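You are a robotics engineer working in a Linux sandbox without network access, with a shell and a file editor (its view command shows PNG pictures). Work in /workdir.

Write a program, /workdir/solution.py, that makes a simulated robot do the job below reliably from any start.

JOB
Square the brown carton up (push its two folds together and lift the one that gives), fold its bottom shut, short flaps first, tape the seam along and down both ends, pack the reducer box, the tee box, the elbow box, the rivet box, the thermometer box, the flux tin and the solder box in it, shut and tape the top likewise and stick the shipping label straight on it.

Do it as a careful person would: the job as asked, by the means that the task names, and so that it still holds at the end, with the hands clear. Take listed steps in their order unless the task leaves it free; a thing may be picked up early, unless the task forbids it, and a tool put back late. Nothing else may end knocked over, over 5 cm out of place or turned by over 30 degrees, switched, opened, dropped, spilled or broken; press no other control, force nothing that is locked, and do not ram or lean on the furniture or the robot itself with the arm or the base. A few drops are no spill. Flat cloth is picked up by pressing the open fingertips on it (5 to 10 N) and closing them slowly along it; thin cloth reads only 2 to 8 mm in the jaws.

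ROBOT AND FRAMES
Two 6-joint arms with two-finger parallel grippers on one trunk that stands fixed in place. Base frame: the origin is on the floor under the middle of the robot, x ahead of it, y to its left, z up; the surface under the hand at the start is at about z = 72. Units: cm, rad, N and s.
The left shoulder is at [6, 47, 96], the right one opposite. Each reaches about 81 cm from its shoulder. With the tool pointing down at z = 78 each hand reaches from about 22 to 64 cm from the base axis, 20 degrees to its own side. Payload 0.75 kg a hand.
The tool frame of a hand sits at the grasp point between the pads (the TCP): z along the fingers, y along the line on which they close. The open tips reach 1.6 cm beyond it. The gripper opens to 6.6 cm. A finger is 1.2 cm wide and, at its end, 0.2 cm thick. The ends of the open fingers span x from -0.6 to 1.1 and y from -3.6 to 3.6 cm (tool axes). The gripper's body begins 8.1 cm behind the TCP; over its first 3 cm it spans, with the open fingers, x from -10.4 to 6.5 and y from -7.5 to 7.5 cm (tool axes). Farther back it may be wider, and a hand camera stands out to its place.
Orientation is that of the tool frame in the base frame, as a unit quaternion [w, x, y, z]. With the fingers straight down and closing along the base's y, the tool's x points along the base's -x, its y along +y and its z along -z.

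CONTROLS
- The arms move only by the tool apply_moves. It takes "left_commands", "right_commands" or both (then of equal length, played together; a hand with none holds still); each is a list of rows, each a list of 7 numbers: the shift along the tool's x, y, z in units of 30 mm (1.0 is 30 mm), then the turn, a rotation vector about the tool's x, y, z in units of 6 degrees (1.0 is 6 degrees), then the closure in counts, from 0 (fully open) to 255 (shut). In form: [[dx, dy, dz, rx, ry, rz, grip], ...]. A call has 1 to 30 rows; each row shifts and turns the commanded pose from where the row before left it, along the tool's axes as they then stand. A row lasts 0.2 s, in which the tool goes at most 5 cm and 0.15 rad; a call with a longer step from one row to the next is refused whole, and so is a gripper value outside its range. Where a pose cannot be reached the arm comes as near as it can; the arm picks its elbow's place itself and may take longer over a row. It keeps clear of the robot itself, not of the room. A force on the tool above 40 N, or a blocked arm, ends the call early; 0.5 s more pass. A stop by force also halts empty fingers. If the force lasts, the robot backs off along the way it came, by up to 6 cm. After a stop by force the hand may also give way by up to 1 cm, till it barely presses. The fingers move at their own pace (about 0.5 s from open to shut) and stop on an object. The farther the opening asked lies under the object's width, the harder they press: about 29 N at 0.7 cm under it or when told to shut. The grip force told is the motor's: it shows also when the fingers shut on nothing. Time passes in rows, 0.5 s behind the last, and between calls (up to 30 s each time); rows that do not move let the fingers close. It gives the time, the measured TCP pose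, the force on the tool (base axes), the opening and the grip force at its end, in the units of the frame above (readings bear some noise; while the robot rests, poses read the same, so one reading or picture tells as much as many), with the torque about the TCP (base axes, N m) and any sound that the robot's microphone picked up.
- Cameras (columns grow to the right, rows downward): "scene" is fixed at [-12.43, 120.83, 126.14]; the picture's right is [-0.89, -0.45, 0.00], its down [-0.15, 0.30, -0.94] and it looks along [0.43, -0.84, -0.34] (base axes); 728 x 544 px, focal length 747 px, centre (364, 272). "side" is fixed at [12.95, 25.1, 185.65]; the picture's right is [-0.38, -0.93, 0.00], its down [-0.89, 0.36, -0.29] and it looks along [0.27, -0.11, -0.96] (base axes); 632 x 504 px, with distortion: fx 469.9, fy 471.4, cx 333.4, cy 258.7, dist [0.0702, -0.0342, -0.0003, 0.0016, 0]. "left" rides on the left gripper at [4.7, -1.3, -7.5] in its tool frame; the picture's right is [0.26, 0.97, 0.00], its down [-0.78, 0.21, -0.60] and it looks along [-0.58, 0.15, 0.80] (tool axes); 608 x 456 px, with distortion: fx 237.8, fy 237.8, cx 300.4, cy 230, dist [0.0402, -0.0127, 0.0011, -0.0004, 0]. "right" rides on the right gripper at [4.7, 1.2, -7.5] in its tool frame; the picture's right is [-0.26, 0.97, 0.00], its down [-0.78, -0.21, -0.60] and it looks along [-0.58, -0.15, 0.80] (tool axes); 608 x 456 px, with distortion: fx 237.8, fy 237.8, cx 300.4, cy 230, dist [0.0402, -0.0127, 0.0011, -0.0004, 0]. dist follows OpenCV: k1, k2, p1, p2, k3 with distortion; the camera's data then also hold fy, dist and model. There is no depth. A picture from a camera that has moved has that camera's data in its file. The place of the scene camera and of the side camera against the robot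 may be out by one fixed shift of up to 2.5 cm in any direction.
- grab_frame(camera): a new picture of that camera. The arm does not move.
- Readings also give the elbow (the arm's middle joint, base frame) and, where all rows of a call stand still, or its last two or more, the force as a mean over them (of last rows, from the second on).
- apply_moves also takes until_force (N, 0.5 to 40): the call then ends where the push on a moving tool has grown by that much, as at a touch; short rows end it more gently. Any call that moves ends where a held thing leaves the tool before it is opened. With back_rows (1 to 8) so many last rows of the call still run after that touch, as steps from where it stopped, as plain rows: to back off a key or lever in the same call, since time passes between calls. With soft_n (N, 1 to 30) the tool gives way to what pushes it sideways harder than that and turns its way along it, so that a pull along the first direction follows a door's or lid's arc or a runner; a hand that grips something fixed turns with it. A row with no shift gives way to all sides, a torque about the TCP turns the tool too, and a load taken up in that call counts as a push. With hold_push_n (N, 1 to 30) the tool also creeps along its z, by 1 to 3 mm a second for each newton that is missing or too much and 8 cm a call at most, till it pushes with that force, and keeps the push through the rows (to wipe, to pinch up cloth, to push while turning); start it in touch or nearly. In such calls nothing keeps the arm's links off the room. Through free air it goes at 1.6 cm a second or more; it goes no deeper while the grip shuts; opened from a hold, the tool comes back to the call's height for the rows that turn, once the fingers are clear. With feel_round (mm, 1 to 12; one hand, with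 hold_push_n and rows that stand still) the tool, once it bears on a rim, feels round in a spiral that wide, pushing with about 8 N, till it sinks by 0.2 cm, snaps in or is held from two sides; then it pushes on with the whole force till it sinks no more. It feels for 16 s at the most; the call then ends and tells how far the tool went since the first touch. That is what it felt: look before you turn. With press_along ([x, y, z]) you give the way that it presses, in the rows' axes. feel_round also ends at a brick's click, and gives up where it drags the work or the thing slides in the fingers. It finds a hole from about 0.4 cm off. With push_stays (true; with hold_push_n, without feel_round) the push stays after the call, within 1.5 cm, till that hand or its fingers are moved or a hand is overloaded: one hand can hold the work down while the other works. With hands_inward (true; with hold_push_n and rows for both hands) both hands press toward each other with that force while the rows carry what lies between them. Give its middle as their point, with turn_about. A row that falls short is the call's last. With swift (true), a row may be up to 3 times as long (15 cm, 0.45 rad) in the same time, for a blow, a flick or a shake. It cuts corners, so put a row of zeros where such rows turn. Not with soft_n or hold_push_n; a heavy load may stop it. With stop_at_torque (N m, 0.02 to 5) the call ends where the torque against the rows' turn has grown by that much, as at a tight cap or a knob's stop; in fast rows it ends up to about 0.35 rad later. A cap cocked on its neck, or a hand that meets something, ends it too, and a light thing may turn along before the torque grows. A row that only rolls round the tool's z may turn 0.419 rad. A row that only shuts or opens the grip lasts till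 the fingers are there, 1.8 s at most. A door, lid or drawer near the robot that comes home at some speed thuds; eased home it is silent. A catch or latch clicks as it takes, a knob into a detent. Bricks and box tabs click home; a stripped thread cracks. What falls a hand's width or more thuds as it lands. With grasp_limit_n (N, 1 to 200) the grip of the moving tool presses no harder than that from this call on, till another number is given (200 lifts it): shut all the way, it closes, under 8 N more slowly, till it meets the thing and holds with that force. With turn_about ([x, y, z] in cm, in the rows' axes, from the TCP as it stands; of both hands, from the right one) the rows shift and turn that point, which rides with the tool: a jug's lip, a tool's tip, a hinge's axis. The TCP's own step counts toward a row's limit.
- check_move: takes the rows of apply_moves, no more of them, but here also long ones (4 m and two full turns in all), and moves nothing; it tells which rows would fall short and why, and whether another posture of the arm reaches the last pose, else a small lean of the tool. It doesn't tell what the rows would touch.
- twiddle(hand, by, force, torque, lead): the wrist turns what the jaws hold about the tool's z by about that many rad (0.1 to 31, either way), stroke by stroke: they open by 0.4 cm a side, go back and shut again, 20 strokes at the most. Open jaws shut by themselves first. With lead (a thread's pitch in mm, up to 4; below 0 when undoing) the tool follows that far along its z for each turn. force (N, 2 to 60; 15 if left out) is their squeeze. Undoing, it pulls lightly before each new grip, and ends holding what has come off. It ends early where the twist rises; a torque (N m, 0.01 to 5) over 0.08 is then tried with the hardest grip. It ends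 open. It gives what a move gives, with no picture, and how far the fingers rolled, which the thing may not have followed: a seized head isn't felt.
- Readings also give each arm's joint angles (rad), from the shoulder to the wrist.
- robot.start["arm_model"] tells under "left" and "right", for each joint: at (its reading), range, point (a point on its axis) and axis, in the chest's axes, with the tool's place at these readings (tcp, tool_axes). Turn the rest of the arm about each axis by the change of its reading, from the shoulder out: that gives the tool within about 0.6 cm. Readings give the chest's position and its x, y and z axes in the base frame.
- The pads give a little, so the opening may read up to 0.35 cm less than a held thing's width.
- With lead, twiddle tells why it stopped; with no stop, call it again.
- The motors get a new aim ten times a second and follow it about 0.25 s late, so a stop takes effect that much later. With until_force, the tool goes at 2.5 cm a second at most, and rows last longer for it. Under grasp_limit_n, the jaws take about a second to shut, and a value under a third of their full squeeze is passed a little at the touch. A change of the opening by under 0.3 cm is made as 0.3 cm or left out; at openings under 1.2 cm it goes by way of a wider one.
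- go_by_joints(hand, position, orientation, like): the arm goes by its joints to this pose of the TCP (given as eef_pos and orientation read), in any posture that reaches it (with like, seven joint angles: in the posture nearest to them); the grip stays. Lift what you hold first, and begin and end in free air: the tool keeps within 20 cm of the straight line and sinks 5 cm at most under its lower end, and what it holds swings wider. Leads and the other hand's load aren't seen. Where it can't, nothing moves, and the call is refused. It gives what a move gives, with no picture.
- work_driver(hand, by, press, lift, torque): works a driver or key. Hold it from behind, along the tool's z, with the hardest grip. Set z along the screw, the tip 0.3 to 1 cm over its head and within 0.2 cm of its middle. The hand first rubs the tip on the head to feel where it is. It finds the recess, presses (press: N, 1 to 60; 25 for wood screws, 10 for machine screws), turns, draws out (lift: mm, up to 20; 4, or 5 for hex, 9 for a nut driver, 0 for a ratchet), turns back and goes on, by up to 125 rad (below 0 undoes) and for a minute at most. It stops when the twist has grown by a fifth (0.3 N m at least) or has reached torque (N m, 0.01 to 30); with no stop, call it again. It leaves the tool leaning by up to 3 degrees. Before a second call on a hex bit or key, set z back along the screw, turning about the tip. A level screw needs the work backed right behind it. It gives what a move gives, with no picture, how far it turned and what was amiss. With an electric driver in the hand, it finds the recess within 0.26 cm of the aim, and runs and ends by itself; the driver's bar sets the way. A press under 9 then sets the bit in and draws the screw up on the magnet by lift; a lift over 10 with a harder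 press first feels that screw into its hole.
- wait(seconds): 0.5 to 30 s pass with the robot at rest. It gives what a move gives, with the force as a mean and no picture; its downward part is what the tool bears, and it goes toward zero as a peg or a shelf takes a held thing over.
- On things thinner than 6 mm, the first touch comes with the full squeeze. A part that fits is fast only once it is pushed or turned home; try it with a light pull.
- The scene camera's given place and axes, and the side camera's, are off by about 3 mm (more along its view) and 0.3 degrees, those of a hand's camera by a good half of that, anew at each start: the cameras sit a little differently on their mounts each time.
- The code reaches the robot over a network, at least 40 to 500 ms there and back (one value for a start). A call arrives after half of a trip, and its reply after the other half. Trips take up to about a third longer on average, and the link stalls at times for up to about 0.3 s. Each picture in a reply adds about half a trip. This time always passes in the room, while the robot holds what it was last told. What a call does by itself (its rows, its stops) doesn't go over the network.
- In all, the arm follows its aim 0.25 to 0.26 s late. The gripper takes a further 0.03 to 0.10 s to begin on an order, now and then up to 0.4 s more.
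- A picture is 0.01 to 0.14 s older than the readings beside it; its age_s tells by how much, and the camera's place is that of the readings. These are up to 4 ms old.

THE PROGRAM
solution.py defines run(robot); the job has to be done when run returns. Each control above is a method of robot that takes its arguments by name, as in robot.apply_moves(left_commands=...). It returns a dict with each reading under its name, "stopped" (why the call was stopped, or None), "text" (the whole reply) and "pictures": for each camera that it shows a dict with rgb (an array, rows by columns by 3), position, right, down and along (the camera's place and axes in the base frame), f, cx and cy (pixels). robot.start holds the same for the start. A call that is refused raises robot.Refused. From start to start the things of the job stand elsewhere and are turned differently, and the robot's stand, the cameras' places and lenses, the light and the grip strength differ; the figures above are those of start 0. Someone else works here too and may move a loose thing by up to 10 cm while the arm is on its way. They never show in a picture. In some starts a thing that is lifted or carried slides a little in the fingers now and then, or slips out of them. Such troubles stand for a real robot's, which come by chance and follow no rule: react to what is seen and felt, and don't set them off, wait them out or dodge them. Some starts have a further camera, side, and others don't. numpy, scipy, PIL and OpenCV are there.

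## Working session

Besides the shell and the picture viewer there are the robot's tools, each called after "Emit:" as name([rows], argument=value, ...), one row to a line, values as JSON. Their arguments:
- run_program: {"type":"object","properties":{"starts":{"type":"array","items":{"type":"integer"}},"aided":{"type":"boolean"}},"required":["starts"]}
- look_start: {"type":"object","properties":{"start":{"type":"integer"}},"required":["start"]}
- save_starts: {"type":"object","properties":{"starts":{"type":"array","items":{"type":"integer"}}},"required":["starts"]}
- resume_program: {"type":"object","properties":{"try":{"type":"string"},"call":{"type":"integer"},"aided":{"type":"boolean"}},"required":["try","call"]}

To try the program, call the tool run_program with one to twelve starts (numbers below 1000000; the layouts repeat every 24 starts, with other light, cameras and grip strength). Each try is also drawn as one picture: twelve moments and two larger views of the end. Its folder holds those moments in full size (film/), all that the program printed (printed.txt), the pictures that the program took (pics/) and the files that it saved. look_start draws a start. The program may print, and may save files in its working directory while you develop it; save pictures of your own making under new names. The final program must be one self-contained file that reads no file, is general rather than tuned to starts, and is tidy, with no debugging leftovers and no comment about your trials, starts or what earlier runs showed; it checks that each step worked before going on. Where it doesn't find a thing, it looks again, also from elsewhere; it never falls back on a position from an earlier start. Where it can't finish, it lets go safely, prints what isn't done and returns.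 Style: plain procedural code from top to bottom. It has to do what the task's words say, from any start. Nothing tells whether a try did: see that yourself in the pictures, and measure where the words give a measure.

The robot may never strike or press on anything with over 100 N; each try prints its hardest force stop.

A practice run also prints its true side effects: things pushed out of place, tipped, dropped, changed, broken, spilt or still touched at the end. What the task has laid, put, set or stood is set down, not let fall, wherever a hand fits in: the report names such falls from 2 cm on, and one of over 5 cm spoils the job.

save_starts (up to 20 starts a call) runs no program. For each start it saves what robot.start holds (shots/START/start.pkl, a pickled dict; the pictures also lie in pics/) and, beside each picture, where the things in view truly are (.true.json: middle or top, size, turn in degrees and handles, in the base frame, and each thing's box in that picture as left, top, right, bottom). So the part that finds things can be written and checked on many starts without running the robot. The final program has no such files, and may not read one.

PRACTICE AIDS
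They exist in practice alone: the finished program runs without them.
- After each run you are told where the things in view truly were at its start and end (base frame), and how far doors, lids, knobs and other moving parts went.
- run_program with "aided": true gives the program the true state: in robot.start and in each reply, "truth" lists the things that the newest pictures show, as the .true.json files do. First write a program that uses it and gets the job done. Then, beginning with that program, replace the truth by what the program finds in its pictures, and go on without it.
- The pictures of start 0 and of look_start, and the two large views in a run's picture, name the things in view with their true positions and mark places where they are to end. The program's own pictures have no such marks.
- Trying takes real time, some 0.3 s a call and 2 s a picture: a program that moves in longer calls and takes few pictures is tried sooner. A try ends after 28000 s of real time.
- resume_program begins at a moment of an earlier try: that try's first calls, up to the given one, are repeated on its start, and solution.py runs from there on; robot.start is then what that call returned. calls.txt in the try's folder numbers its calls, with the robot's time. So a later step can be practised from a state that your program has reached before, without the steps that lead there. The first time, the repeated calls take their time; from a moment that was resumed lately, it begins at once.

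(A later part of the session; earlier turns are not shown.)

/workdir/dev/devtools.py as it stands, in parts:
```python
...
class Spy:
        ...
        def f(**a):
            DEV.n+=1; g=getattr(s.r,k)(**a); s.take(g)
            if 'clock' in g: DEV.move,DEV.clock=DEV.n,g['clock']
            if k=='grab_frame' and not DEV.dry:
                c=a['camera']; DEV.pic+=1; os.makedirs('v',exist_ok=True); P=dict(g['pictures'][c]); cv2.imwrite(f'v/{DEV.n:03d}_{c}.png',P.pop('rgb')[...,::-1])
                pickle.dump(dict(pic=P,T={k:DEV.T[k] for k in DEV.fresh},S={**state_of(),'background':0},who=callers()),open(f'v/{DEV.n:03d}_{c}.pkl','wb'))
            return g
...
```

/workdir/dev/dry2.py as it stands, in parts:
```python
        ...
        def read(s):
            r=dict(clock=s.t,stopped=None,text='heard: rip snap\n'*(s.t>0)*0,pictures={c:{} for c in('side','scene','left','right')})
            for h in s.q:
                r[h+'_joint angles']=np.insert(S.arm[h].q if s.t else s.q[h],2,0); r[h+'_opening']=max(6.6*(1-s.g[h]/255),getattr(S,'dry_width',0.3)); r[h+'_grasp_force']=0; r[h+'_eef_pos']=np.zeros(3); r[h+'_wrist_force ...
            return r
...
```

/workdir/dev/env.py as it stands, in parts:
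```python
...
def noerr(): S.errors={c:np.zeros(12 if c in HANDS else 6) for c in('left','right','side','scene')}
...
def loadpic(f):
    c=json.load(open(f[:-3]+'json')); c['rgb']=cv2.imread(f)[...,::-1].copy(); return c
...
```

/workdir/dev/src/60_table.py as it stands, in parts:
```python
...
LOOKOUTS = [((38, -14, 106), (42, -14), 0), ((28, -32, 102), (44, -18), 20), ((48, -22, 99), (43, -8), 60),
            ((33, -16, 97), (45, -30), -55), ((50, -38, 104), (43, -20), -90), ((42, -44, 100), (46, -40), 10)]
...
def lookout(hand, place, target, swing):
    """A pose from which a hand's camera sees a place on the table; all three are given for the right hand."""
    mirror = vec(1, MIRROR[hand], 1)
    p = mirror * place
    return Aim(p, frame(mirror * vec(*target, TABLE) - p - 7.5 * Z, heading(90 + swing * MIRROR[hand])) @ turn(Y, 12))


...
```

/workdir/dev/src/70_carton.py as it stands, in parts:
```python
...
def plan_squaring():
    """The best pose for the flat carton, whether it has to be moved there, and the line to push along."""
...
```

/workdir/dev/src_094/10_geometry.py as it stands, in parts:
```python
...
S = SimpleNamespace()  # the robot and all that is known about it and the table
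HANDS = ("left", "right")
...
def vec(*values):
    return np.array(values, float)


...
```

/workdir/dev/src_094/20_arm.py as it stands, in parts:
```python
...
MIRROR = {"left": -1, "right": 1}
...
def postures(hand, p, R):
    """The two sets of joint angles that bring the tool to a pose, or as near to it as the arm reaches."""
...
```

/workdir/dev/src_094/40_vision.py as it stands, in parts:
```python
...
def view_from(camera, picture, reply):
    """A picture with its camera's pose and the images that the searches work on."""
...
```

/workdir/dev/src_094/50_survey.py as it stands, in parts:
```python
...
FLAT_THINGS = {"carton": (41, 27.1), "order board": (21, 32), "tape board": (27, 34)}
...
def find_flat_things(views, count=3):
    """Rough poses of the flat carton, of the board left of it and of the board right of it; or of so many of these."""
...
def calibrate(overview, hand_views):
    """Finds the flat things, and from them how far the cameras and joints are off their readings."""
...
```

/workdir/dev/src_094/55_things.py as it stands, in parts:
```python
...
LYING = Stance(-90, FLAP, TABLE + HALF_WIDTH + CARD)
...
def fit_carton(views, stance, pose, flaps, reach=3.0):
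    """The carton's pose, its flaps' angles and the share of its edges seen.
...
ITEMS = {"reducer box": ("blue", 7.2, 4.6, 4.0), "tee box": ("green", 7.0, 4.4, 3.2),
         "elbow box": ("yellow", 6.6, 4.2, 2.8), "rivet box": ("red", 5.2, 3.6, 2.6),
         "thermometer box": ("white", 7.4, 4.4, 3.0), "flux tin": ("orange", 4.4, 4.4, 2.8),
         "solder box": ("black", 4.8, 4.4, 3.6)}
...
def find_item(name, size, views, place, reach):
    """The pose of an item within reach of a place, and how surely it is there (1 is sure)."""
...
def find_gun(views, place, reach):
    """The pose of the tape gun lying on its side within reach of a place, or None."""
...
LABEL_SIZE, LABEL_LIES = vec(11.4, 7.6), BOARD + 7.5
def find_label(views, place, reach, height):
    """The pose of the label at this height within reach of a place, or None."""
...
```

```bash
cd /workdir/dev && cat > fin.py <<'E'
# offline survey of a final-build run: fin_survey(dir)
exec(open('/workdir/dev/env.py').read())
def fin_view(d,name,r0=None):
    p=loadpic(f'{d}/pics/{name}.png'); c=name.split('_')[1]; rep={h+'_joint angles':np.insert(postures(h,*lookout(h,*LOOKOUTS[-1])[:2])[0],2,0) for h in HANDS}
    if c in HANDS:
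        m=MIRROR[c]; Rc=np.column_stack([[-0.2588*m,0.9659,0],[-0.7760,-0.2079*m,-0.5955],[-0.5752,-0.1541*m,0.8034]]); U,_,Vt=np.linalg.svd(Rc); Rc=U@Vt; tc=vec(4.7,1.25*m,-7.5)
        R=np.column_stack([p['right'],p['down'],p['along']])@Rc.T
        rep[c+'_joint angles']=np.insert(postures(c,p['position']-R@tc,R)[0],2,0)
    for h in HANDS: rep[h+'_opening']=6.6
    return view_from(c,p,rep)
def fin_survey(d):
    noerr(); S.overview='side'; S.wood,S.board,S.things,S.stance,S.back,S.background={}, {}, {}, None, 59.0, 0; S.failures=0; S.unsure=False
    S.sizes = {name: item[1:] for name, item in ITEMS.items()} | {name: (*size, 0) for name, size in FLAT_THINGS.items()}
    S.arm={h:SimpleNamespace(q=np.zeros(6),opening=0,load=[]) for h in HANDS}
    N=[f.split('/')[-1][:-4] for f in sorted(glob.glob(d+'/pics/*.png'))][4:18]
    V=[fin_view(d,n) for n in N]; views=[v for v in V if v.camera=='side']; hv=[v for v in V if v.camera!='side']
    S.things=calibrate(views[1:],hv); views[0].R, views[0].t = views[1].R, views[1].t
    board = S.things["tape board"]
    S.things.update({"tape gun": find_gun(views, board, 22), "label feeder": find_label(views, vec(*board[:2], board[2] + 90), 20, LABEL_LIES)})
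    for name in ITEMS:
        pose, certainty = find_item(name, S.sizes[name], views + hv[-4::2], S.things["order board"], 19)
        if certainty > 0.62: S.things[name], S.back = pose, max(S.back, pose[0] + 5)
for _n in 'compare_things compare_carton compare_gun compare_item'.split(): globals()[_n]=lambda *a:None
E
cat > /tmp/g.py <<'E'
exec(open('/workdir/dev/fin.py').read())
d='/workdir/runs/095_start50'; fin_survey(d)
for k,v in S.things.items(): print(k,v)
plan_squaring()
for n in ('033_side','043_side'):
    v=fin_view(d,n); print(n,find_flat_things([v],1))
for n in ('063_side','076_side','082_side','157_side','233_side','284_side'):
    v=fin_view(d,n); print(n,fit_carton([v],LYING,vec(39,9,90),[0,0,0,0],9))
E
OMP_NUM_THREADS=2 python3 /tmp/g.py 2>&1 | cut -c1-200
```

```text
   found carton [ 48.    8.5 -96. ] 0.43
   found order board [45.5 45.  93. ] 0.73
   found tape board [ 53.5 -26.  -91. ] 0.49
   calibrated 0.32 [ 49.54   7.51 -94.75  46.9   43.72  92.25  55.08 -27.3  -90.66] [-1.03  0.33 -0.18  3.99 -1.09  2.28] [ 1.65 -0.75  1.54 -3.01 -3.59  4.99] [ 1.31 -0.98 -0.73]
   found gun [ 54.55 -18.5   -0.8 ] 0.65 0.54
   found label [ 61.7  -34.3   -1.06] 0.78 0.68
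   found reducer box (7.2, 4.6, 4.0) [35.4 38.  94. ] 0.77 1.06
   found reducer box (7.2, 4.6, 4.0) [ 34.1  39.2 184.4] 0.77 0.66
   found reducer box (7.2, 4.6, 4.0) [35.2 40.6 95.2] 0.24 0.51
   found reducer box (7.2, 4.6, 4.0) [ 34.2  40.5 176. ] 0.24 0.32
   found reducer box (7.2, 4.6, 4.0) [35.7 34.7 94.8] 0.23 0.48
   found reducer box (7.2, 4.6, 4.0) [ 34.4  35.  186. ] 0.23 0.38
   found tee box (7.0, 4.4, 3.2) [35.  48.3 89.2] 0.81 1.05
   found tee box (7.0, 4.4, 3.2) [ 33.8  49.7 179.6] 0.81 0.56
   found tee box (7.0, 4.4, 3.2) [35.  45.5 89.6] 0.25 0.56
   found tee box (7.0, 4.4, 3.2) [ 33.8  45.7 180.8] 0.25 0.32
   found tee box (7.0, 4.4, 3.2) [35.1 51.  88.4] 0.21 0.49
   found tee box (7.0, 4.4, 3.2) [ 34.1  50.9 167.6] 0.21 0.23
   found elbow box (6.6, 4.2, 2.8) [43.2 38.3 93.2] 0.83 1.12
   found elbow box (6.6, 4.2, 2.8) [ 42.   39.5 183.6] 0.83 0.68
   found rivet box (5.2, 3.6, 2.6) [42.8 48.7 96.4] 0.6 1.01
   found rivet box (5.2, 3.6, 2.6) [ 42.2  47.8 186.4] 0.6 0.52
   found thermometer box (7.4, 4.4, 3.0) [50.9 38.6 90. ] 0.62 0.87
   found thermometer box (7.4, 4.4, 3.0) [ 49.5  39.9 187.6] 0.62 0.44
   found thermometer box (7.4, 4.4, 3.0) [50.9 40.9 90.8] 0.2 0.39
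   found thermometer box (7.4, 4.4, 3.0) [ 49.5  40.9 171.2] 0.2 0.28
   found thermometer box (7.4, 4.4, 3.0) [50.9 36.1 89.2] 0.19 0.39
   found thermometer box (7.4, 4.4, 3.0) [ 49.6  36.1 188.8] 0.19 0.23
   found flux tin (4.4, 4.4, 2.8) [50.5 49.  78. ] 0.42 0.65
   found flux tin (4.4, 4.4, 2.8) [32.8 54.7 84. ] 0.21 0.16
   found flux tin (4.4, 4.4, 2.8) [47.7 27.1 24. ] 0.13 0.14
   found solder box (4.8, 4.4, 3.6) [58.9 38.8  5.6] 0.37 0.51
   found solder box (4.8, 4.4, 3.6) [58.6 38.9 95.2] 0.37 0.6
   found solder box (4.8, 4.4, 3.6) [30.9 36.8 94.4] 0.14 0.4
   found solder box (4.8, 4.4, 3.6) [ 30.7  36.9 185.2] 0.14 0.36
   found solder box (4.8, 4.4, 3.6) [45.7 50.6 34. ] 0.1 0.2
   found solder box (4.8, 4.4, 3.6) [ 43.   50.4 167.6] 0.1 0.2
carton [ 49.54   7.51 -94.75]
order board [46.9  43.72 92.25]
tape board [ 55.08 -27.3  -90.66]
tape gun [ 54.55 -18.5   -0.8 ]
label feeder [ 61.7  -34.3   -1.06]
reducer box [35.4 38.  94. ]
tee box [35.  48.3 89.2]
elbow box [43.2 38.3 93.2]
rivet box [42.8 48.7 96.4]
thermometer box [50.9 38.6 90. ]
flux tin [50.5 49.  78. ]
solder box [58.6 38.9 95.2]
   squaring [ 49.54   7.51 -94.75] [10.72 11.08 11.5 ] best [ 39.     7.51 -86.  ] 1.89
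   found carton [ 40.    7.5 -87. ] 0.39
033_side [[ 40.    7.5 -87. ]]
   found carton [ 39.   7. -87.] 0.39
043_side [[ 39.   7. -87.]]
063_side (array([38.55,  8.9 , 96.6 ]), [0, 0, 0, 0], 0.5886647304465289)
076_side (array([38.4,  9.7, 96.6]), [0, 0, 0, 0], 0.6340556785720203)
082_side (array([38.4,  9.7, 96.6]), [0, 0, 0, 0], 0.6330238601508171)
157_side (array([38.75,  9.85, 95.2 ]), [0, 0, 0, 0], 0.6597602078359703)
233_side (array([38.4, 10.5, 94.6]), [0, 0, 0, 0], 0.6132352614984686)
284_side (array([38.15, 10.2 , 95.  ]), [0, 0, 0, 0], 0.6546129167081347)
```

Emit:
run_program(starts=[74,80,59,62], aided=false)

```text
start 74: the program ran to its end; ended at 980 s after 524 calls; force stops 2, the hardest at 40 N; side effects: none; picture: runs/096_start74/film.png
truly, at the start (base frame, cm): brown carton middle [49.9, 16.2, 72.2], turned -95.0 degrees; reducer box middle [34.9, 38.4, 75.2], turned 94.0 degrees; brown carton inside top [45.5, 16.6, 80.8], turned -95.0 degrees; tee box middle [34.5, 48.8, 74.8], turned 89.0 degrees; elbow box middle [42.7, 38.7, 74.6], turned 93.0 degrees; rivet box middle [42.3, 49.1, 74.5], turned 96.0 degrees; thermometer box middle [50.5, 39.0, 74.7], turned 90.0 degrees; flux tin middle [50.1, 49.4, 74.6], turned 92.0 degrees; solder box middle [58.3, 39.3, 75.0], turned 95.0 degrees; shipping label middle [61.6, -34.2, 80.7], turned -91.0 degrees; order board middle [46.4, 44.0, 72.6], turned 92.0 degrees; brown carton back bottom flap middle [39.2, 0.0, 73.2], turned to 0.0 degrees (shut 90.0, open 0.0); brown carton left bottom flap middle [41.2, 20.4, 72.9], turned to 0.0 degrees (shut 90.0, open 0.0); brown carton back wall middle [48.6, -0.7, 73.2], turned to 178.0 degrees (shut 90.0, open 0.0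); brown carton front bottom flap middle [40.6, 16.9, 72.2], turned to 0.0 degrees (shut 90.0, open 0.0); brown carton left wall middle [50.2, 19.7, 72.9], turned to 2.0 degrees (shut 90.0, open 0.0)
truly, at the end (base frame, cm): brown carton middle [43.7, 10.4, 77.2], turned -33.0 degrees; shipping label middle [37.8, -0.3, 82.5], turned 55.0 degrees; order board middle [46.4, 44.0, 72.6], turned 92.0 degrees; brown carton left top flap middle [32.5, 7.4, 81.9], turned to 89.9 degrees (shut 90.0, open 0.0); brown carton left wall middle [28.9, 9.7, 77.2], turned to 88.9 degrees (shut 90.0, open 0.0); tape board middle [54.7, -27.1, 72.6], turned -91.0 degrees; brown carton front top flap middle [41.3, 6.7, 82.3], turned to 90.1 degrees (shut 90.0, open 0.0); label feeder middle [64.2, -34.2, 76.9], turned -91.0 degrees
truly, parts that move: brown carton back bottom flap turns from 90 (shut) to 0 (open) degrees: 0 at the start, -4.2 to 90.3 on the way, 90 at the end; brown carton left bottom flap turns from 90 (shut) to 0 (open) degrees: 0 at the start, 0 to 105.1 on the way, 89.7 at the end; brown carton back wall turns from 90 (shut) to 0 (open) degrees: 178 at the start, 88.2 to 178 on the way, 91.1 at the end; brown carton front bottom flap turns from 90 (shut) to 0 (open) degrees: 0 at the start, -1.7 to 90.3 on the way, 90 at the end; brown carton left wall turns from 90 (shut) to 0 (open) degrees: 2 at the start, 2 to 91.8 on the way, 88.9 at the end; brown carton left top flap turns from 90 (shut) to 0 (open) degrees: 0 at the start, -0.2 to 98.8 on the way, 89.9 at the end; brown carton right bottom flap turns from 90 (shut) to 0 (open) degrees: -0 at the start, -0 to 110.8 on the way, 89.7 at the end; brown carton right wall turns from 90 (shut) to 0 (open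) degrees: 2 at the start, 2 to 91.8 on the way, 88.9 at the end
Trying to tape the bottom seam: the tape does not take on the end wall
Trying to turn the carton over: stopped (right hand): the force on the tool passed its limit at 40 N (the readings are from after the stop); the commanded pose is now the measured one
Trying to pack the elbow box: the fingers have missed the elbow box
The label lies 3 degrees off the carton's edges.
The carton is packed, taped and labelled.

start 80: the program ran to its end; ended at 940 s after 468 calls; force stops 0; side effects: none; picture: runs/096_start80/film.png
truly, at the start (base frame, cm): brown carton middle [45.4, 2.7, 72.2], turned -90.0 degrees; reducer box middle [32.1, 45.3, 75.2], turned 9.0 degrees; brown carton inside top [41.0, 2.7, 80.8], turned -90.0 degrees; tee box middle [42.5, 46.7, 74.8], turned 4.0 degrees; elbow box middle [33.2, 37.6, 74.6], turned 8.0 degrees; rivet box middle [43.5, 39.0, 74.5], turned 11.0 degrees; thermometer box middle [34.2, 29.9, 74.7], turned 5.0 degrees; flux tin middle [44.5, 31.2, 74.6], turned 7.0 degrees; solder box middle [35.2, 22.1, 75.0], turned 10.0 degrees; shipping label middle [54.9, -49.4, 80.7], turned -81.0 degrees; order board middle [38.8, 34.4, 72.6], turned 7.0 degrees; brown carton front bottom flap middle [36.1, 2.7, 72.2], turned to 0.0 degrees (shut 90.0, open 0.0); brown carton left bottom flap middle [36.4, 6.2, 72.9], turned to 0.0 degrees (shut 90.0, open 0.0); brown carton back bottom flap middle [36.1, -14.3, 73.2], turned to 0.0 degrees (shut 90.0, open 0.0); carton leaflet middle [71.8, 20.6, 85.3], turned -88.0 degrees; brown carton left wall middle [45.4, 6.2, 72.9], turned to 2.0 degrees (shut 90.0, open 0.0)
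truly, at the end (base frame, cm): brown carton middle [43.8, 8.2, 77.2], turned -33.0 degrees; shipping label middle [37.6, -3.2, 82.5], turned 57.0 degrees; order board middle [38.8, 34.4, 72.6], turned 7.0 degrees; tape board middle [46.8, -43.7, 72.6], turned -81.0 degrees; red tape gun middle [48.2, -34.5, 76.1], turned 9.0 degrees; label feeder middle [57.5, -49.0, 76.9], turned -81.0 degrees; brown carton left top flap middle [32.6, 5.3, 81.9], turned to 89.9 degrees (shut 90.0, open 0.0); brown carton left wall middle [28.9, 7.6, 77.2], turned to 89.0 degrees (shut 90.0, open 0.0); brown carton front top flap middle [41.4, 4.6, 82.3], turned to 90.1 degrees (shut 90.0, open 0.0); brown carton back wall middle [34.4, -6.4, 77.2], turned to 91.0 degrees (shut 90.0, open 0.0)
truly, parts that move: brown carton front bottom flap turns from 90 (shut) to 0 (open) degrees: 0 at the start, -1.5 to 90.3 on the way, 90 at the end; brown carton left bottom flap turns from 90 (shut) to 0 (open) degrees: 0 at the start, 0 to 107.5 on the way, 89.7 at the end; brown carton back bottom flap turns from 90 (shut) to 0 (open) degrees: 0 at the start, -3.9 to 90.3 on the way, 90 at the end; brown carton left wall turns from 90 (shut) to 0 (open) degrees: 2 at the start, 2 to 89.1 on the way, 89 at the end; brown carton back wall turns from 90 (shut) to 0 (open) degrees: 178 at the start, 90.9 to 178 on the way, 91 at the end; brown carton back top flap turns from 90 (shut) to 0 (open) degrees: 0 at the start, -22.1 to 90.3 on the way, 90.1 at the end; brown carton right bottom flap turns from 90 (shut) to 0 (open) degrees: -0 at the start, -0 to 103.9 on the way, 89.7 at the end; brown carton right wall turns from 90 (shut) to 0 (open) degrees: 2 at the start, 2 to 89.1 on the way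, 89 at the end
Trying to tape the bottom seam: the roller finds no hold on the end wall
Trying to tape the bottom seam: the tape gun is not to be seen
The label lies 0 degrees off the carton's edges.
The carton is packed, taped and labelled.

start 59: the program ran to its end; ended at 1319 s after 687 calls; force stops 0; side effects: none; picture: runs/096_start59/film.png
truly, at the start (base frame, cm): brown carton middle [45.8, 3.1, 72.2], turned -96.0 degrees; reducer box middle [64.0, 32.8, 75.2], turned -103.0 degrees; brown carton inside top [41.4, 3.6, 80.8], turned -96.0 degrees; tee box middle [61.4, 22.8, 74.8], turned -108.0 degrees; elbow box middle [56.5, 34.8, 74.6], turned -104.0 degrees; rivet box middle [53.8, 24.8, 74.5], turned -101.0 degrees; thermometer box middle [49.0, 36.8, 74.7], turned -107.0 degrees; flux tin middle [46.3, 26.8, 74.6], turned -105.0 degrees; solder box middle [41.4, 38.8, 75.0], turned -102.0 degrees; shipping label middle [50.8, -47.9, 80.7], turned -89.0 degrees; order board middle [51.4, 30.8, 72.6], turned -105.0 degrees; brown carton front bottom flap middle [36.5, 4.0, 72.2], turned to 0.0 degrees (shut 90.0, open 0.0); brown carton left bottom flap middle [37.2, 7.5, 72.9], turned to 0.0 degrees (shut 90.0, open 0.0); brown carton back bottom flap middle [34.8, -12.9, 73.2], turned to 0.0 degrees (shut 90.0, open 0.0); brown carton right bottom flap middle [34.8, -16.4, 72.5], turned to -0.0 degrees (shut 90.0, open 0.0); brown carton left wall middle [46.2, 6.6, 72.9], turned to 2.0 degrees (shut 90.0, open 0.0)
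truly, at the end (base frame, cm): brown carton middle [44.6, 9.2, 77.2], turned -35.0 degrees; shipping label middle [38.4, -2.0, 82.5], turned 56.0 degrees; tape board middle [43.6, -41.1, 72.6], turned -89.0 degrees; red tape gun middle [44.5, -32.9, 76.1], turned 0.0 degrees; label feeder middle [53.4, -47.8, 76.9], turned -89.0 degrees; order board middle [51.4, 30.8, 72.6], turned -105.0 degrees; brown carton left top flap middle [33.5, 6.5, 81.9], turned to 89.9 degrees (shut 90.0, open 0.0); brown carton left wall middle [29.8, 8.9, 77.2], turned to 88.2 degrees (shut 90.0, open 0.0); brown carton front top flap middle [42.1, 5.7, 82.3], turned to 90.1 degrees (shut 90.0, open 0.0)
truly, parts that move: brown carton front bottom flap turns from 90 (shut) to 0 (open) degrees: 0 at the start, -1.5 to 90.3 on the way, 90 at the end; brown carton left bottom flap turns from 90 (shut) to 0 (open) degrees: 0 at the start, 0 to 106.1 on the way, 89.7 at the end; brown carton back bottom flap turns from 90 (shut) to 0 (open) degrees: 0 at the start, -2.4 to 90.3 on the way, 90 at the end; brown carton right bottom flap turns from 90 (shut) to 0 (open) degrees: -0 at the start, -0.5 to 105.2 on the way, 89.7 at the end; brown carton left wall turns from 90 (shut) to 0 (open) degrees: 2 at the start, 2 to 89.1 on the way, 88.2 at the end; brown carton back wall turns from 90 (shut) to 0 (open) degrees: 178 at the start, 90.9 to 178 on the way, 91.8 at the end; brown carton right wall turns from 90 (shut) to 0 (open) degrees: 2 at the start, 2 to 89.1 on the way, 88.2 at the end; brown carton back top flap turns from 90 (shut) to 0 (open) degrees: 0 at the start, -22.8 to 90.3 on the way, 90.2 at the end
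Trying to tape the bottom seam: the tape does not take on the end wall
Trying to tape the bottom seam: the tape does not lie all along the seam and down both ends
Trying to tape the bottom seam: the tape does not lie all along the seam and down both ends
Trying to pack the thermometer box: stopped in row 6 (left hand): the held thing left the tool; the commanded pose is now the measured one
The label lies 0 degrees off the carton's edges.
The carton is packed, taped and labelled.

start 62: the program ran to its end; ended at 867 s after 448 calls; force stops 0; side effects: none; picture: runs/096_start62/film.png
truly, at the start (base frame, cm): brown carton middle [39.9, 3.9, 72.2], turned -81.0 degrees; reducer box middle [61.7, 33.4, 75.2], turned -126.0 degrees; brown carton inside top [35.5, 3.2, 80.8], turned -81.0 degrees; tee box middle [55.4, 25.2, 74.8], turned -131.0 degrees; elbow box middle [55.5, 38.2, 74.6], turned -127.0 degrees; rivet box middle [49.2, 30.0, 74.5], turned -124.0 degrees; thermometer box middle [49.3, 43.0, 74.7], turned -130.0 degrees; flux tin middle [43.0, 34.7, 74.6], turned -128.0 degrees; solder box middle [43.2, 47.7, 75.0], turned -125.0 degrees; shipping label middle [60.3, -46.3, 80.7], turned -90.0 degrees; brown carton front bottom flap middle [30.6, 2.4, 72.2], turned to 0.0 degrees (shut 90.0, open 0.0); brown carton left bottom flap middle [30.4, 5.9, 72.9], turned to 0.0 degrees (shut 90.0, open 0.0); order board middle [49.3, 36.5, 72.6], turned -128.0 degrees; brown carton back bottom flap middle [33.3, -14.4, 73.2], turned to 0.0 degrees (shut 90.0, open 0.0); brown carton left wall middle [39.3, 7.4, 72.9], turned to 2.0 degrees (shut 90.0, open 0.0); brown carton back wall middle [42.6, -12.9, 73.2], turned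 to 178.0 degrees (shut 90.0, open 0.0)
truly, at the end (base frame, cm): brown carton middle [43.8, 9.1, 77.2], turned -33.0 degrees; shipping label middle [38.0, -2.2, 82.5], turned 56.0 degrees; order board middle [49.3, 36.5, 72.6], turned -128.0 degrees; tape board middle [53.3, -39.3, 72.6], turned -90.0 degrees; red tape gun middle [54.6, -30.6, 76.1], turned 0.0 degrees; brown carton left top flap middle [32.6, 6.0, 81.9], turned to 89.9 degrees (shut 90.0, open 0.0); brown carton left wall middle [29.0, 8.3, 77.2], turned to 88.9 degrees (shut 90.0, open 0.0); label feeder middle [62.9, -46.3, 76.9], turned -90.0 degrees; brown carton front top flap middle [41.5, 5.4, 82.3], turned to 90.1 degrees (shut 90.0, open 0.0)
truly, parts that move: brown carton front bottom flap turns from 90 (shut) to 0 (open) degrees: 0 at the start, -1.9 to 90.3 on the way, 90 at the end; brown carton left bottom flap turns from 90 (shut) to 0 (open) degrees: 0 at the start, 0 to 105.6 on the way, 89.7 at the end; brown carton back bottom flap turns from 90 (shut) to 0 (open) degrees: 0 at the start, -0.1 to 90.3 on the way, 90 at the end; brown carton left wall turns from 90 (shut) to 0 (open) degrees: 2 at the start, 2 to 90.4 on the way, 88.9 at the end; brown carton back wall turns from 90 (shut) to 0 (open) degrees: 178 at the start, 89.6 to 178 on the way, 91.1 at the end; brown carton left top flap turns from 90 (shut) to 0 (open) degrees: 0 at the start, -0.5 to 102.3 on the way, 89.9 at the end; brown carton back top flap turns from 90 (shut) to 0 (open) degrees: 0 at the start, -23.5 to 90.3 on the way, 90.2 at the end; brown carton right bottom flap turns from 90 (shut) to 0 (open) degrees: -0 at the start, -0 to 108.2 on the way, 89.7 at the end
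The label lies 1 degrees off the carton's edges.
The carton is packed, taped and labelled.
```

```bash
cd /workdir; for s in 74 80; do echo == $s; awk '/CHECKPOINT 5 /,/TROUBLE/' runs/096_start$s/log.txt | cut -c1-170 | tail -n +6 | head -64; done
```

```text
== 74
[129 257] take_gun:1935 r p[50 -20.6 79.7] d[-0 0 0] a0 F[1 -0 2] o5.51
[130 258] take_gun:1936 r p[50.2 -19.9 75.7] d[0.2 -0.1 0 ] a0 F[-4 -3 3] o5.51
[131 259] take_gun:1937 r p[50.1 -19.8 75.6] d[0.1 -0 -0.1] a0 F[0 1 2] o5.51
[132 260] take_gun:1938 r p[50.1 -19.9 75.6] d[0.1 -0.1 -0.1] a0 F[0 -1 5] o2.27
[133 266] take_gun:1942 r p[56.5 -20.7 98.5] d[0.2 -0.1 -0.6] a2 F[1 1 -8] o2.18 tz28
[134 269] take_gun:1943 r p[58.9 -8.2 111.9] d[0.1 0.3 -0.9] a1 F[3 2 -8] o2.18 tz14
[135 271] run_tape:2052 l p[32 7.2 100.1] d[-0.2 -0 0.1] a1 F[-0 1 2] o6.60
[136] SEEN run_tape:2053 [39.2 3.3 146.6] [85 85 54 46] 0.69 moved [0 0.4 -2 ]
[137 272] run_tape:2054 l p[32.4 7.8 98.6] d[0 0 -0.5] a1 F[3 -7 -0] o6.60
[138 274] run_tape:2055 l p[32.4 8 92.4] d[-0.1 0.2 -0.3] a1 F[-1 3 20] o6.41
[139] SEEN run_tape:2057 [38.4 1.8 152.2] [90 90 90 90] 0.78 moved [-0.9 -1.6 5.6]
[140 276] start_tape:2019 r p[60.1 -9.3 110.7] d[0.2 -0.1 0.1] a1 F[-8 -3 -5] o2.18 tz7
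roller [-16 2.5 105 ] [-16.1 -0 2.6] lead [0 0 -0.1] twist -0.0 wall 0.6
[141] GRIP seen centre [4.1 -1.8 -0.4] x [-0.6 1.8 -0.5 0.3] seat [-0.4 -0 -0.7 0 ]
sight seam -1.9 off 1.0 model [-16.2 -0.1 3.3] contrast 0.89
[143 278] roll_on_wall:1992 r p[61.7 -9.9 101.7] d[0.1 -0.1 0.1] a1 F[-3 -1 -1] o2.18 tz-6
roller [-15.5 -4.3 114 ] [-15.5 0.8 -4.3] lead [0 0.1 -0.1] twist -0.0 wall 0.2
[144 280] roll_on_wall:1997 r p[59.9 -8.6 100.6] d[0 0.3 -0.9] a1 F[12 4 -8] o2.18 tz-45
roller [-13.5 -4.3 114 4 ] [-13.2 0.8 -5.2] lead [0 0.1 0.6] twist -0.0 wall -2.2
[145 281] roll_on_wall:1997 r p[59.5 -8.3 101.5] d[-0.3 0.7 -0.8] a1 F[5 -2 -9] o2.18 tz-64
roller [-13.5 -4.3 114 6.5] [-13 0.7 -4.6] lead [0 0.2 0.9] twist -0.0 wall -3.4
[146 282] roll_on_wall:1997 r p[59.4 -8.2 101.5] d[-0.4 0.9 -1.1] a1 F[12 1 -8] o2.20 tz-80
roller [-13.5 -4.3 114 8.3] [-13.1 0.8 -4.7] lead [0 0.3 1.1] twist -1.0 wall -4.4
[147 283] roll_on_wall:1997 r p[59.3 -8.2 101.7] d[-0.4 1 -1.1] a1 F[13 3 -7] o2.24 tz-85
roller [-13.5 -4.3 114 9.1] [-13.6 0.8 -4.9] lead [0 0.4 1.2] twist -3.8 wall -4.7
[148 284] roll_on_wall:1997 r p[59.1 -8 103 ] d[-0.5 1.1 -1 ] a2 F[8 -2 -10] o2.31 tz-98
roller [-13.5 -3.3 114 9.6] [-13.2 0.8 -3.5] lead [0 0.5 1.2] twist -6.6 wall -5.5
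[149 286] roll_on_wall:1997 r p[58.9 -8 104 ] d[-0.7 1.2 -1 ] a2 F[7 -2 -10] o2.41 tz-110
roller [-13.5 -2.3 114 9.3] [-13.5 0.9 -2.7] lead [0 0.4 1.3] twist -10.2 wall -6.2
[150 287] roll_on_wall:1997 r p[59.2 -8.4 105.3] d[-0.3 0.8 -0.8] a3 F[8 -1 -10] o2.44 tz-113
roller [-13.5 -1.3 114 8.3] [-13.3 1 -1.1] lead [0 0.4 1.3] twist -11.1 wall -6.4
TROUBLE tape the bottom seam the tape does not take on the end wall
== 80
found gun [45.8 -34.7 10.4] 0.79 0.57
[114 239] take_gun:1935 r p[41.2 -38 79.6] d[-0.4 0.1 -0.1] a1 F[1 1 2] o5.50
[115 240] take_gun:1936 r p[41.3 -37.5 75.6] d[-0.1 -0.2 -0.1] a0 F[2 0 2] o5.50
[116 242] take_gun:1937 r p[41.4 -37.4 75.6] d[-0 -0 -0.1] a0 F[-4 -1 3] o5.50
[117 243] take_gun:1938 r p[41.6 -37.4 75.7] d[0.2 -0 0 ] a0 F[-4 -1 1] o2.18
[118 249] take_gun:1942 r p[49.2 -28.5 98.6] d[0.2 -0.3 -0.5] a2 F[0 0 -10] o2.18 tz29
[119 252] take_gun:1943 r p[58.7 -11 112.7] d[-0.1 -0 -0.1] a1 F[-6 -3 -3] o2.18 tz6
[120 254] run_tape:2052 l p[32 4.6 100 ] d[-0.2 -0 -0.1] a0 F[-0 -0 3] o6.59
[121] SEEN run_tape:2053 [39.2 0.4 148.8] [85 85 54 46] 0.82 moved [0 0 0]
[122 256] run_tape:2054 l p[32.1 4.6 99.1] d[-0.2 -0.1 0 ] a0 F[-0 -2 2] o6.59
[123 258] run_tape:2055 l p[32 4.5 92.5] d[-0.3 -0.1 -0.2] a1 F[-3 1 26] o6.55
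[124] SEEN run_tape:2057 [39.2 0.6 147.8] [90 90 90 90] 0.89 moved [0 0.2 -1 ]
[125 260] start_tape:2019 r p[59.9 -12.1 110.5] d[0 -0.1 -0.1] a0 F[-1 -0 -2] o2.18 tz-2
roller [-16 2.5 105 ] [-15.9 0.1 2.4] lead [-0 -0.1 0.1] twist -0.0 wall 0.1
[126] GRIP seen centre [4 -1.8 -0.1] x [-6.4 1.1 -0.6 0.6] seat [-3.8 -0 -0.8 0 ]
sight seam 0.1 off -0.8 model [-16.2 -1.2 3.2] contrast 1.13
[128 263] roll_on_wall:1992 r p[61.3 -13.6 101.4] d[0.1 -0.2 -0.2] a1 F[0 1 -1] o2.18 tz-11
roller [-15.5 -4.3 114 ] [-15.6 0.9 -4.4] lead [0 -0 0.1] twist -0.0 wall -0.1
[129 265] roll_on_wall:1997 r p[59.2 -12.1 100.5] d[-0.1 0.2 -1.1] a1 F[12 1 -7] o2.18 tz-39
roller [-13.5 -4.3 114 4 ] [-13 1 -5.1] lead [0 -0.1 0.8] twist -0.0 wall -1.8
[130 267] roll_on_wall:1997 r p[59 -11.5 101.2] d[-0.4 0.7 -1.2] a1 F[4 -1 -10] o2.18 tz-59
roller [-13.5 -4.3 114 6.5] [-12.9 0.8 -4.8] lead [0 -0 1.2] twist -0.0 wall -3.1
[131 268] roll_on_wall:1997 r p[58.7 -11.2 101.6] d[-0.6 1.1 -1.1] a1 F[10 -1 -9] o2.22 tz-79 heard: rip
roller [-13.5 -4.3 114 8.6] [-13.3 0.6 -4.9] lead [0 0.2 1.2] twist -3.0 wall -4.3
[132 269] roll_on_wall:1997 r p[58.4 -11.2 101.7] d[-0.9 1.3 -1.1] a2 F[12 1 -7] o2.34 tz-102
roller [-13.5 -4.3 114 9.5] [-13.4 0.8 -5 ] lead [0 0.2 1.3] twist -7.8 wall -5.7
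[133 270] roll_on_wall:1997 r p[58.3 -11.3 101.9] d[-0.8 1.2 -1.1] a3 F[12 1 -9] o2.46 tz-108
roller [-13.5 -4.3 114 9 ] [-13.2 0.9 -4.7] lead [0 0.2 1.5] twist -11.7 wall -6.1
[134 272] roll_on_wall:1997 r p[58.9 -11.8 103 ] d[-0.2 0.6 -1.1] a3 F[6 -2 -10] o2.50 tz-113 heard: rip
roller [-13.5 -3.3 114 8.1] [-13.4 0.9 -3.3] lead [0 0.2 1.6] twist -13.0 wall -6.4
[135 273] roll_on_wall:1997 r p[59 -11.8 104.2] d[-0.1 0.6 -1.1] a2 F[5 -2 -9] o2.50 tz-86
roller [-13.5 -2.3 114 6.9] [-13.3 0.9 -2 ] lead [0 0.2 1.5] twist -13.0 wall -4.7
[136 274] roll_on_wall:1997 r p[58.9 -11.8 104.9] d[-0.2 0.5 -1.2] a1 F[6 -2 -9] o2.50 tz-84 heard: rip
roller [-13.5 -1.3 114 7.3] [-13.3 0.9 -1.3] lead [0 0.1 1.4] twist -13.0 wall -4.7
[137 276] start_tape:2025 r p[59.6 -11.6 105.9] d[-0.1 0.1 -0.5] a1 F[-5 -3 -4] o2.18 tz5
roller [-14 -1.3 112 ] [-13.6 0.2 -0.2] lead [0 0 1.4] twist -0.0 wall 0.8
[138 280] start_tape:2026 r p[49.6 -5 111.8] d[0.2 0.1 -1.1] a2 F[6 6 -6] o2.18 tz13
roller [-10 2.5 85 ] [-9.7 0.2 2.8] lead [0 -0.2 1.4] twist -0.0 wall 0.3
[139] GRIP seen centre [3.9 -1.8 -0.3] x [-2.1 -0.5 -0.6 0.1] seat [-1.3 -0 -0.9 0 ]
[140 281] start_tape:2029 r p[49.5 -5.2 112.2] d[0.1 -0 -0.7] a1 F[2 2 -1] o2.18 tz8
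roller [-10 2.5 85 ] [-9.8 0 3.3] lead [-0.1 -0.2 0.8] twist -0.0 wall -0.0
sight seam 0.1 off -0.7 model [-9.8 0 3.3] contrast 1.19
[142 283] start_tape:2029 r p[49.4 -5.8 111.2] d[0.2 0 -1.1] a2 F[7 6 -5] o2.18 tz7
roller [-10 2.5 85 ] [-9.9 0 2.2] lead [-0.2 -0.2 1 ] twist -0.0 wall -0.1
sight seam 0.1 off -0.1 model [-9.9 0 2.2] contrast 1.15
[144 285] start_tape:2033 r p[49.1 -6 110.6] d[-0 -0.1 -0.7] a1 F[1 2 10] o2.18 tz15 heard: rip
roller [-10 1.4 85 0 -12 ] [-10.2 0.2 1.6] lead [-0.2 -0.3 1 ] twist -0.0 wall 0.3
[145 286] roll_on_top:2012 r p[46.7 -4.5 110.6] d[0.3 -0.3 -0.7] a2 F[5 2 6] o2.18 tz-6 heard: rip
roller [-6.7 1.4 85 0.5 -12 ] [-7.8 0.1 1.6] lead [0.7 -0.4 1 ] twist -0.0 wall -0.8
[146 289] roll_on_top:2012 r p[42.7 -1.7 110.6] d[0.3 -0.2 -0.8] a1 F[4 3 5] o2.18 tz-4 heard: rip, rip
roller [-2.7 1.4 85 0.5 -12 ] [-2.7 -0.1 1.6] lead [0.7 -0.4 1 ] twist -0.0 wall -0.7
[147 293] run_tape:2062 l p[37.4 15.3 96.8] d[0.2 0.1 -0.2] a0 F[5 -4 -1] o6.59
[148 295] roll_on_top:2012 r p[37.8 1.3 110.6] d[0.2 -0.2 -0.8] a1 F[4 4 5] o2.18 tz5 heard: rip, rip
roller [3 1.4 85 0.5 -12 ] [3.3 -0 1.6] lead [0.5 -0.4 1 ] twist -0.0 wall -0.2
[149 297] roll_on_top:2012 r p[33.8 3.9 110.5] d[0.3 -0.2 -0.8] a1 F[-0 -4 6] o2.18 tz5 heard: rip
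roller [8 1.4 85 0.5 -12 ] [8.1 -0 1.5] lead [0.4 -0.4 1 ] twist -0.0 wall -0.2
[150 299] roll_on_top:2012 r p[31.8 5.2 110.5] d[0.3 -0.2 -0.9] a1 F[-0 -5 5] o2.18 tz6 heard: rip
roller [10.5 1.4 85 0.5 -12 ] [10.6 -0 1.5] lead [0.3 -0.4 1 ] twist -0.0 wall -0.2
[151 301] run_tape:2066 l p[45 5.3 95.7] d[0.1 0.1 -0 ] a0 F[-6 5 -1] o3.00
[152 304] run_tape:2067 l p[45.2 5.2 92.4] d[0.2 0 0.5] a1 F[-2 3 29] o3.04
[153 309] finish_tape:2041 r p[13 17 103.9] d[0.1 -0.1 -0.1] a1 F[2 -7 -3] o2.18 tz25
roller [15.5 2 24 ] [15.8 -0.4 2.8] lead [0.3 -0 1 ] twist -0.0 wall -1.0
[154 311] roll_on_wall:1992 r p[13 17.1 100.9] d[-0.1 -0 -0.1] a1 F[-0 1 -1] o2.18 tz36
roller [15.5 -1 24 ] [15.9 -0.6 -0.2] lead [-0 0 0.4] twist -0.0 wall 0.1
```

```bash
cd /workdir && for s in 59; do echo == $s; awk '/CHECKPOINT 5 /,/CHECKPOINT 6/' runs/096_start$s/log.txt | grep -v "^\[[0-9]* [0-9]*\] \(take_gun\|put_gun\|park\|run_tape\|seam_is\|finish\|start_tape\|roll_on_top\)" | cut -c1-150 | awk '/TROUBLE/{n++} n==0 || /TROUBLE|TAPE|GRIP|sight/'; done; grep -h "lock swing\|lock angle" runs/096_*/log.txt
```

```text
== 59
CHECKPOINT 5 tape the bottom seam call 114 cpu 30
swing -40 0.34
found gun [43.4 -32.2 2 ] 0.67 0.6
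[126] SEEN run_tape:2053 [39 1.4 148.4] [85 85 54 46] 0.70 moved [-0.2 0.1 0.4]
[129] SEEN run_tape:2057 [39.2 1.4 148 ] [90 90 90 90] 0.92 moved [0.2 0 -0.4]
roller [-16 2.5 105 ] [-15.9 0 2.4] lead [-0.1 -0 0.1] twist -0.0 wall -0.1
[131] GRIP seen centre [4.8 -1.8 -0.2] x [-3.1 2 -0 0.2] seat [-1.9 -0 -0 0 ]
sight seam 0.4 off -1.7 model [-15.9 -0.6 2.4] contrast 1.09
[133 274] roll_on_wall:1992 r p[60.8 -13.9 102.2] d[0.1 0 -0.2] a0 F[1 1 -1] o2.18 tz-3
roller [-15.5 -4.3 114 ] [-15.6 0.8 -4.3] lead [-0.1 0.1 0.1] twist -0.0 wall 0.4
[134 276] roll_on_wall:1997 r p[58.8 -12.4 101.3] d[-0.2 0.5 -1.1] a1 F[11 2 -6] o2.18 tz-46
roller [-13.5 -4.3 114 4 ] [-13 0.9 -5.2] lead [-0.1 0.1 0.8] twist -0.0 wall -2.3
[135 277] roll_on_wall:1997 r p[58.2 -11.6 101.9] d[-0.8 1.3 -1.3] a2 F[3 -2 -9] o2.24 tz-52
roller [-13.5 -4.3 114 6.5] [-13.2 0.8 -5.3] lead [-0.1 0.1 1.1] twist -3.8 wall -2.7
[136 278] roll_on_wall:1997 r p[57.8 -11.1 102.3] d[-1.1 1.9 -1.2] a2 F[5 -2 -9] o2.46 tz-75
roller [-13.5 -4.3 114 9 ] [-13.2 0.6 -5.3] lead [-0.1 0.3 1.1] twist -11.7 wall -4.1
[137 280] roll_on_wall:1997 r p[57.4 -11 102.3] d[-1.4 2.1 -1.2] a3 F[13 1 -8] o2.84 tz-108
roller [-13.5 -4.3 114 10.1] [-13.5 0.8 -5.6] lead [-0.1 0.4 1.4] twist -22.4 wall -6.0
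[138 281] roll_on_wall:1997 r p[58 -11.9 102.3] d[-0.7 1.2 -1.4] a4 F[13 -0 -9] o2.90 tz-143
roller [-13.5 -4.3 114 9.3] [-13.7 1.1 -5.2] lead [-0.1 0.3 1.9] twist -23.8 wall -8.1
[139 282] roll_on_wall:1997 r p[58.5 -12.2 103 ] d[-0.4 0.8 -1.3] a3 F[6 -4 -10] o2.92 tz-114
roller [-13.5 -4.3 114 7.3] [-13.8 1.1 -4.3] lead [-0.1 0.1 1.9] twist -24.2 wall -6.4
[140 284] roll_on_wall:1997 r p[58.7 -12.3 103.9] d[-0.2 0.6 -1.3] a3 F[5 -2 -8] o2.92 tz-112
roller [-13.5 -3.3 114 6.1] [-13.9 1 -3.2] lead [-0.1 0.1 1.8] twist -24.2 wall -6.3
[141 285] roll_on_wall:1997 r p[58.8 -12.3 105 ] d[-0.2 0.6 -1.2] a3 F[4 -2 -9] o2.92 tz-86
roller [-13.5 -2.3 114 5 ] [-13.9 0.9 -2.1] lead [-0.1 0.1 1.7] twist -24.2 wall -4.7
[142 286] roll_on_wall:1997 r p[58.9 -12.4 105.8] d[-0.1 0.5 -1.2] a2 F[5 -1 -9] o2.92 tz-86
roller [-13.5 -1.3 114 5.4] [-13.8 0.9 -1.3] lead [-0.1 0.1 1.6] twist -24.2 wall -4.8
TROUBLE tape the bottom seam the tape does not take on the end wall
[148] GRIP seen centre [6.3 -1.8 -0.2] x [-4.4 0.9 1.1 -0.1] seat [-2.6 -0 1.5 -0 ]
TAPE [[-22 -5 -18 -16 -2 -0 -0] [-14 -21 -34 -26 -1 0 1]]
[181] GRIP seen centre [3.7 -1.8 -0.2] x [-3.9 1.6 -0.8 0.5] seat [-2.3 -0 -1.2 0 ]
sight seam 0.5 off -1.6 model [-16.4 -0.7 3.6] contrast 1.07
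[195] GRIP seen centre [5.2 -1.8 -0.3] x [-2.3 0.7 0.3 0 ] seat [-1.4 -0 0.4 0 ]
sight seam 0.5 off -1.1 model [-10.1 0.2 3.9] contrast 1.25
sight seam 0.5 off -0.1 model [-10.1 -0.1 2.2] contrast 1.17
[227] GRIP seen centre [6.3 -1.1 0 ] x [-8 7.7 0.9 0.9] seat [-4.8 8.6 1.2 0 ]
TAPE [[59 70 67 11 100 94 96] [67 62 51 52 56 60 61]]
TROUBLE tape the bottom seam the tape does not lie all along the seam and down both ends
TAPE [[64 70 68 1 99 98 91] [65 61 52 49 54 59 61]]
[266] GRIP seen centre [4 -1.8 -0.4] x [-0.9 3.5 -0.6 0.4] seat [-0.6 -0 -0.8 0 ]
sight seam 0.5 off -1.5 model [-16.1 -0.1 3.4] contrast 1.11
[280] GRIP seen centre [5 -1.8 -0.3] x [-1.3 0.5 0.2 0.3] seat [-0.8 -0 0.2 0 ]
sight seam 0.6 off -1.2 model [-9.9 -0 4 ] contrast 1.23
sight seam 0.8 off -0.4 model [-10.2 -0.2 2.2] contrast 1.16
[314] GRIP seen centre [6 -1.1 -0.2] x [-3.9 7.8 0.7 0.7] seat [-2.4 8.6 1 0 ]
TAPE [[63 72 71 16 100 95 93] [60 58 50 51 50 57 58]]
TROUBLE tape the bottom seam the tape does not lie all along the seam and down both ends
TAPE [[61 67 67 14 98 98 93] [67 66 55 53 59 62 62]]
[354] GRIP seen centre [4.2 -1.8 -0.4] x [-0.2 2.9 -0.4 0.3] seat [-0.1 -0 -0.6 0 ]
sight seam 0.7 off -1.6 model [-15.6 -0 3.1] contrast 1.11
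[368] GRIP seen centre [5.3 -1.8 -0.4] x [-1 0.6 0.4 0.2] seat [-0.6 -0 0.5 0 ]
sight seam 0.3 off -0.6 model [-10.1 0.2 3.7] contrast 1.24
sight seam 0.6 off -0.5 model [-10.2 -0.1 2.6] contrast 1.18
[400] GRIP seen centre [6.2 -1.1 -0.2] x [-3.2 7.6 0.9 0.7] seat [-1.9 8.6 1.2 0 ]
TAPE [[61 71 67 66 93 95 94] [60 55 48 47 51 57 62]]
lock swing (0,) [41.7 -2.1 93.2] [4.0, 3.9, 3.8, 3.7, 3.6]
lock angle 101
lock swing (5,) [40.3 -0.7 92.8] [3.9, 3.9, 3.8, 3.7, 3.6]
lock angle 102
lock swing (15,) [38.7 8.9 94 ] [1.9, 2.6, 3.1, 3.3, 3.3]
lock angle 103
lock swing (0,) [46 -4.2 91.3] [4.0, 3.9, 3.8, 3.7, 3.6]
lock angle 104
```

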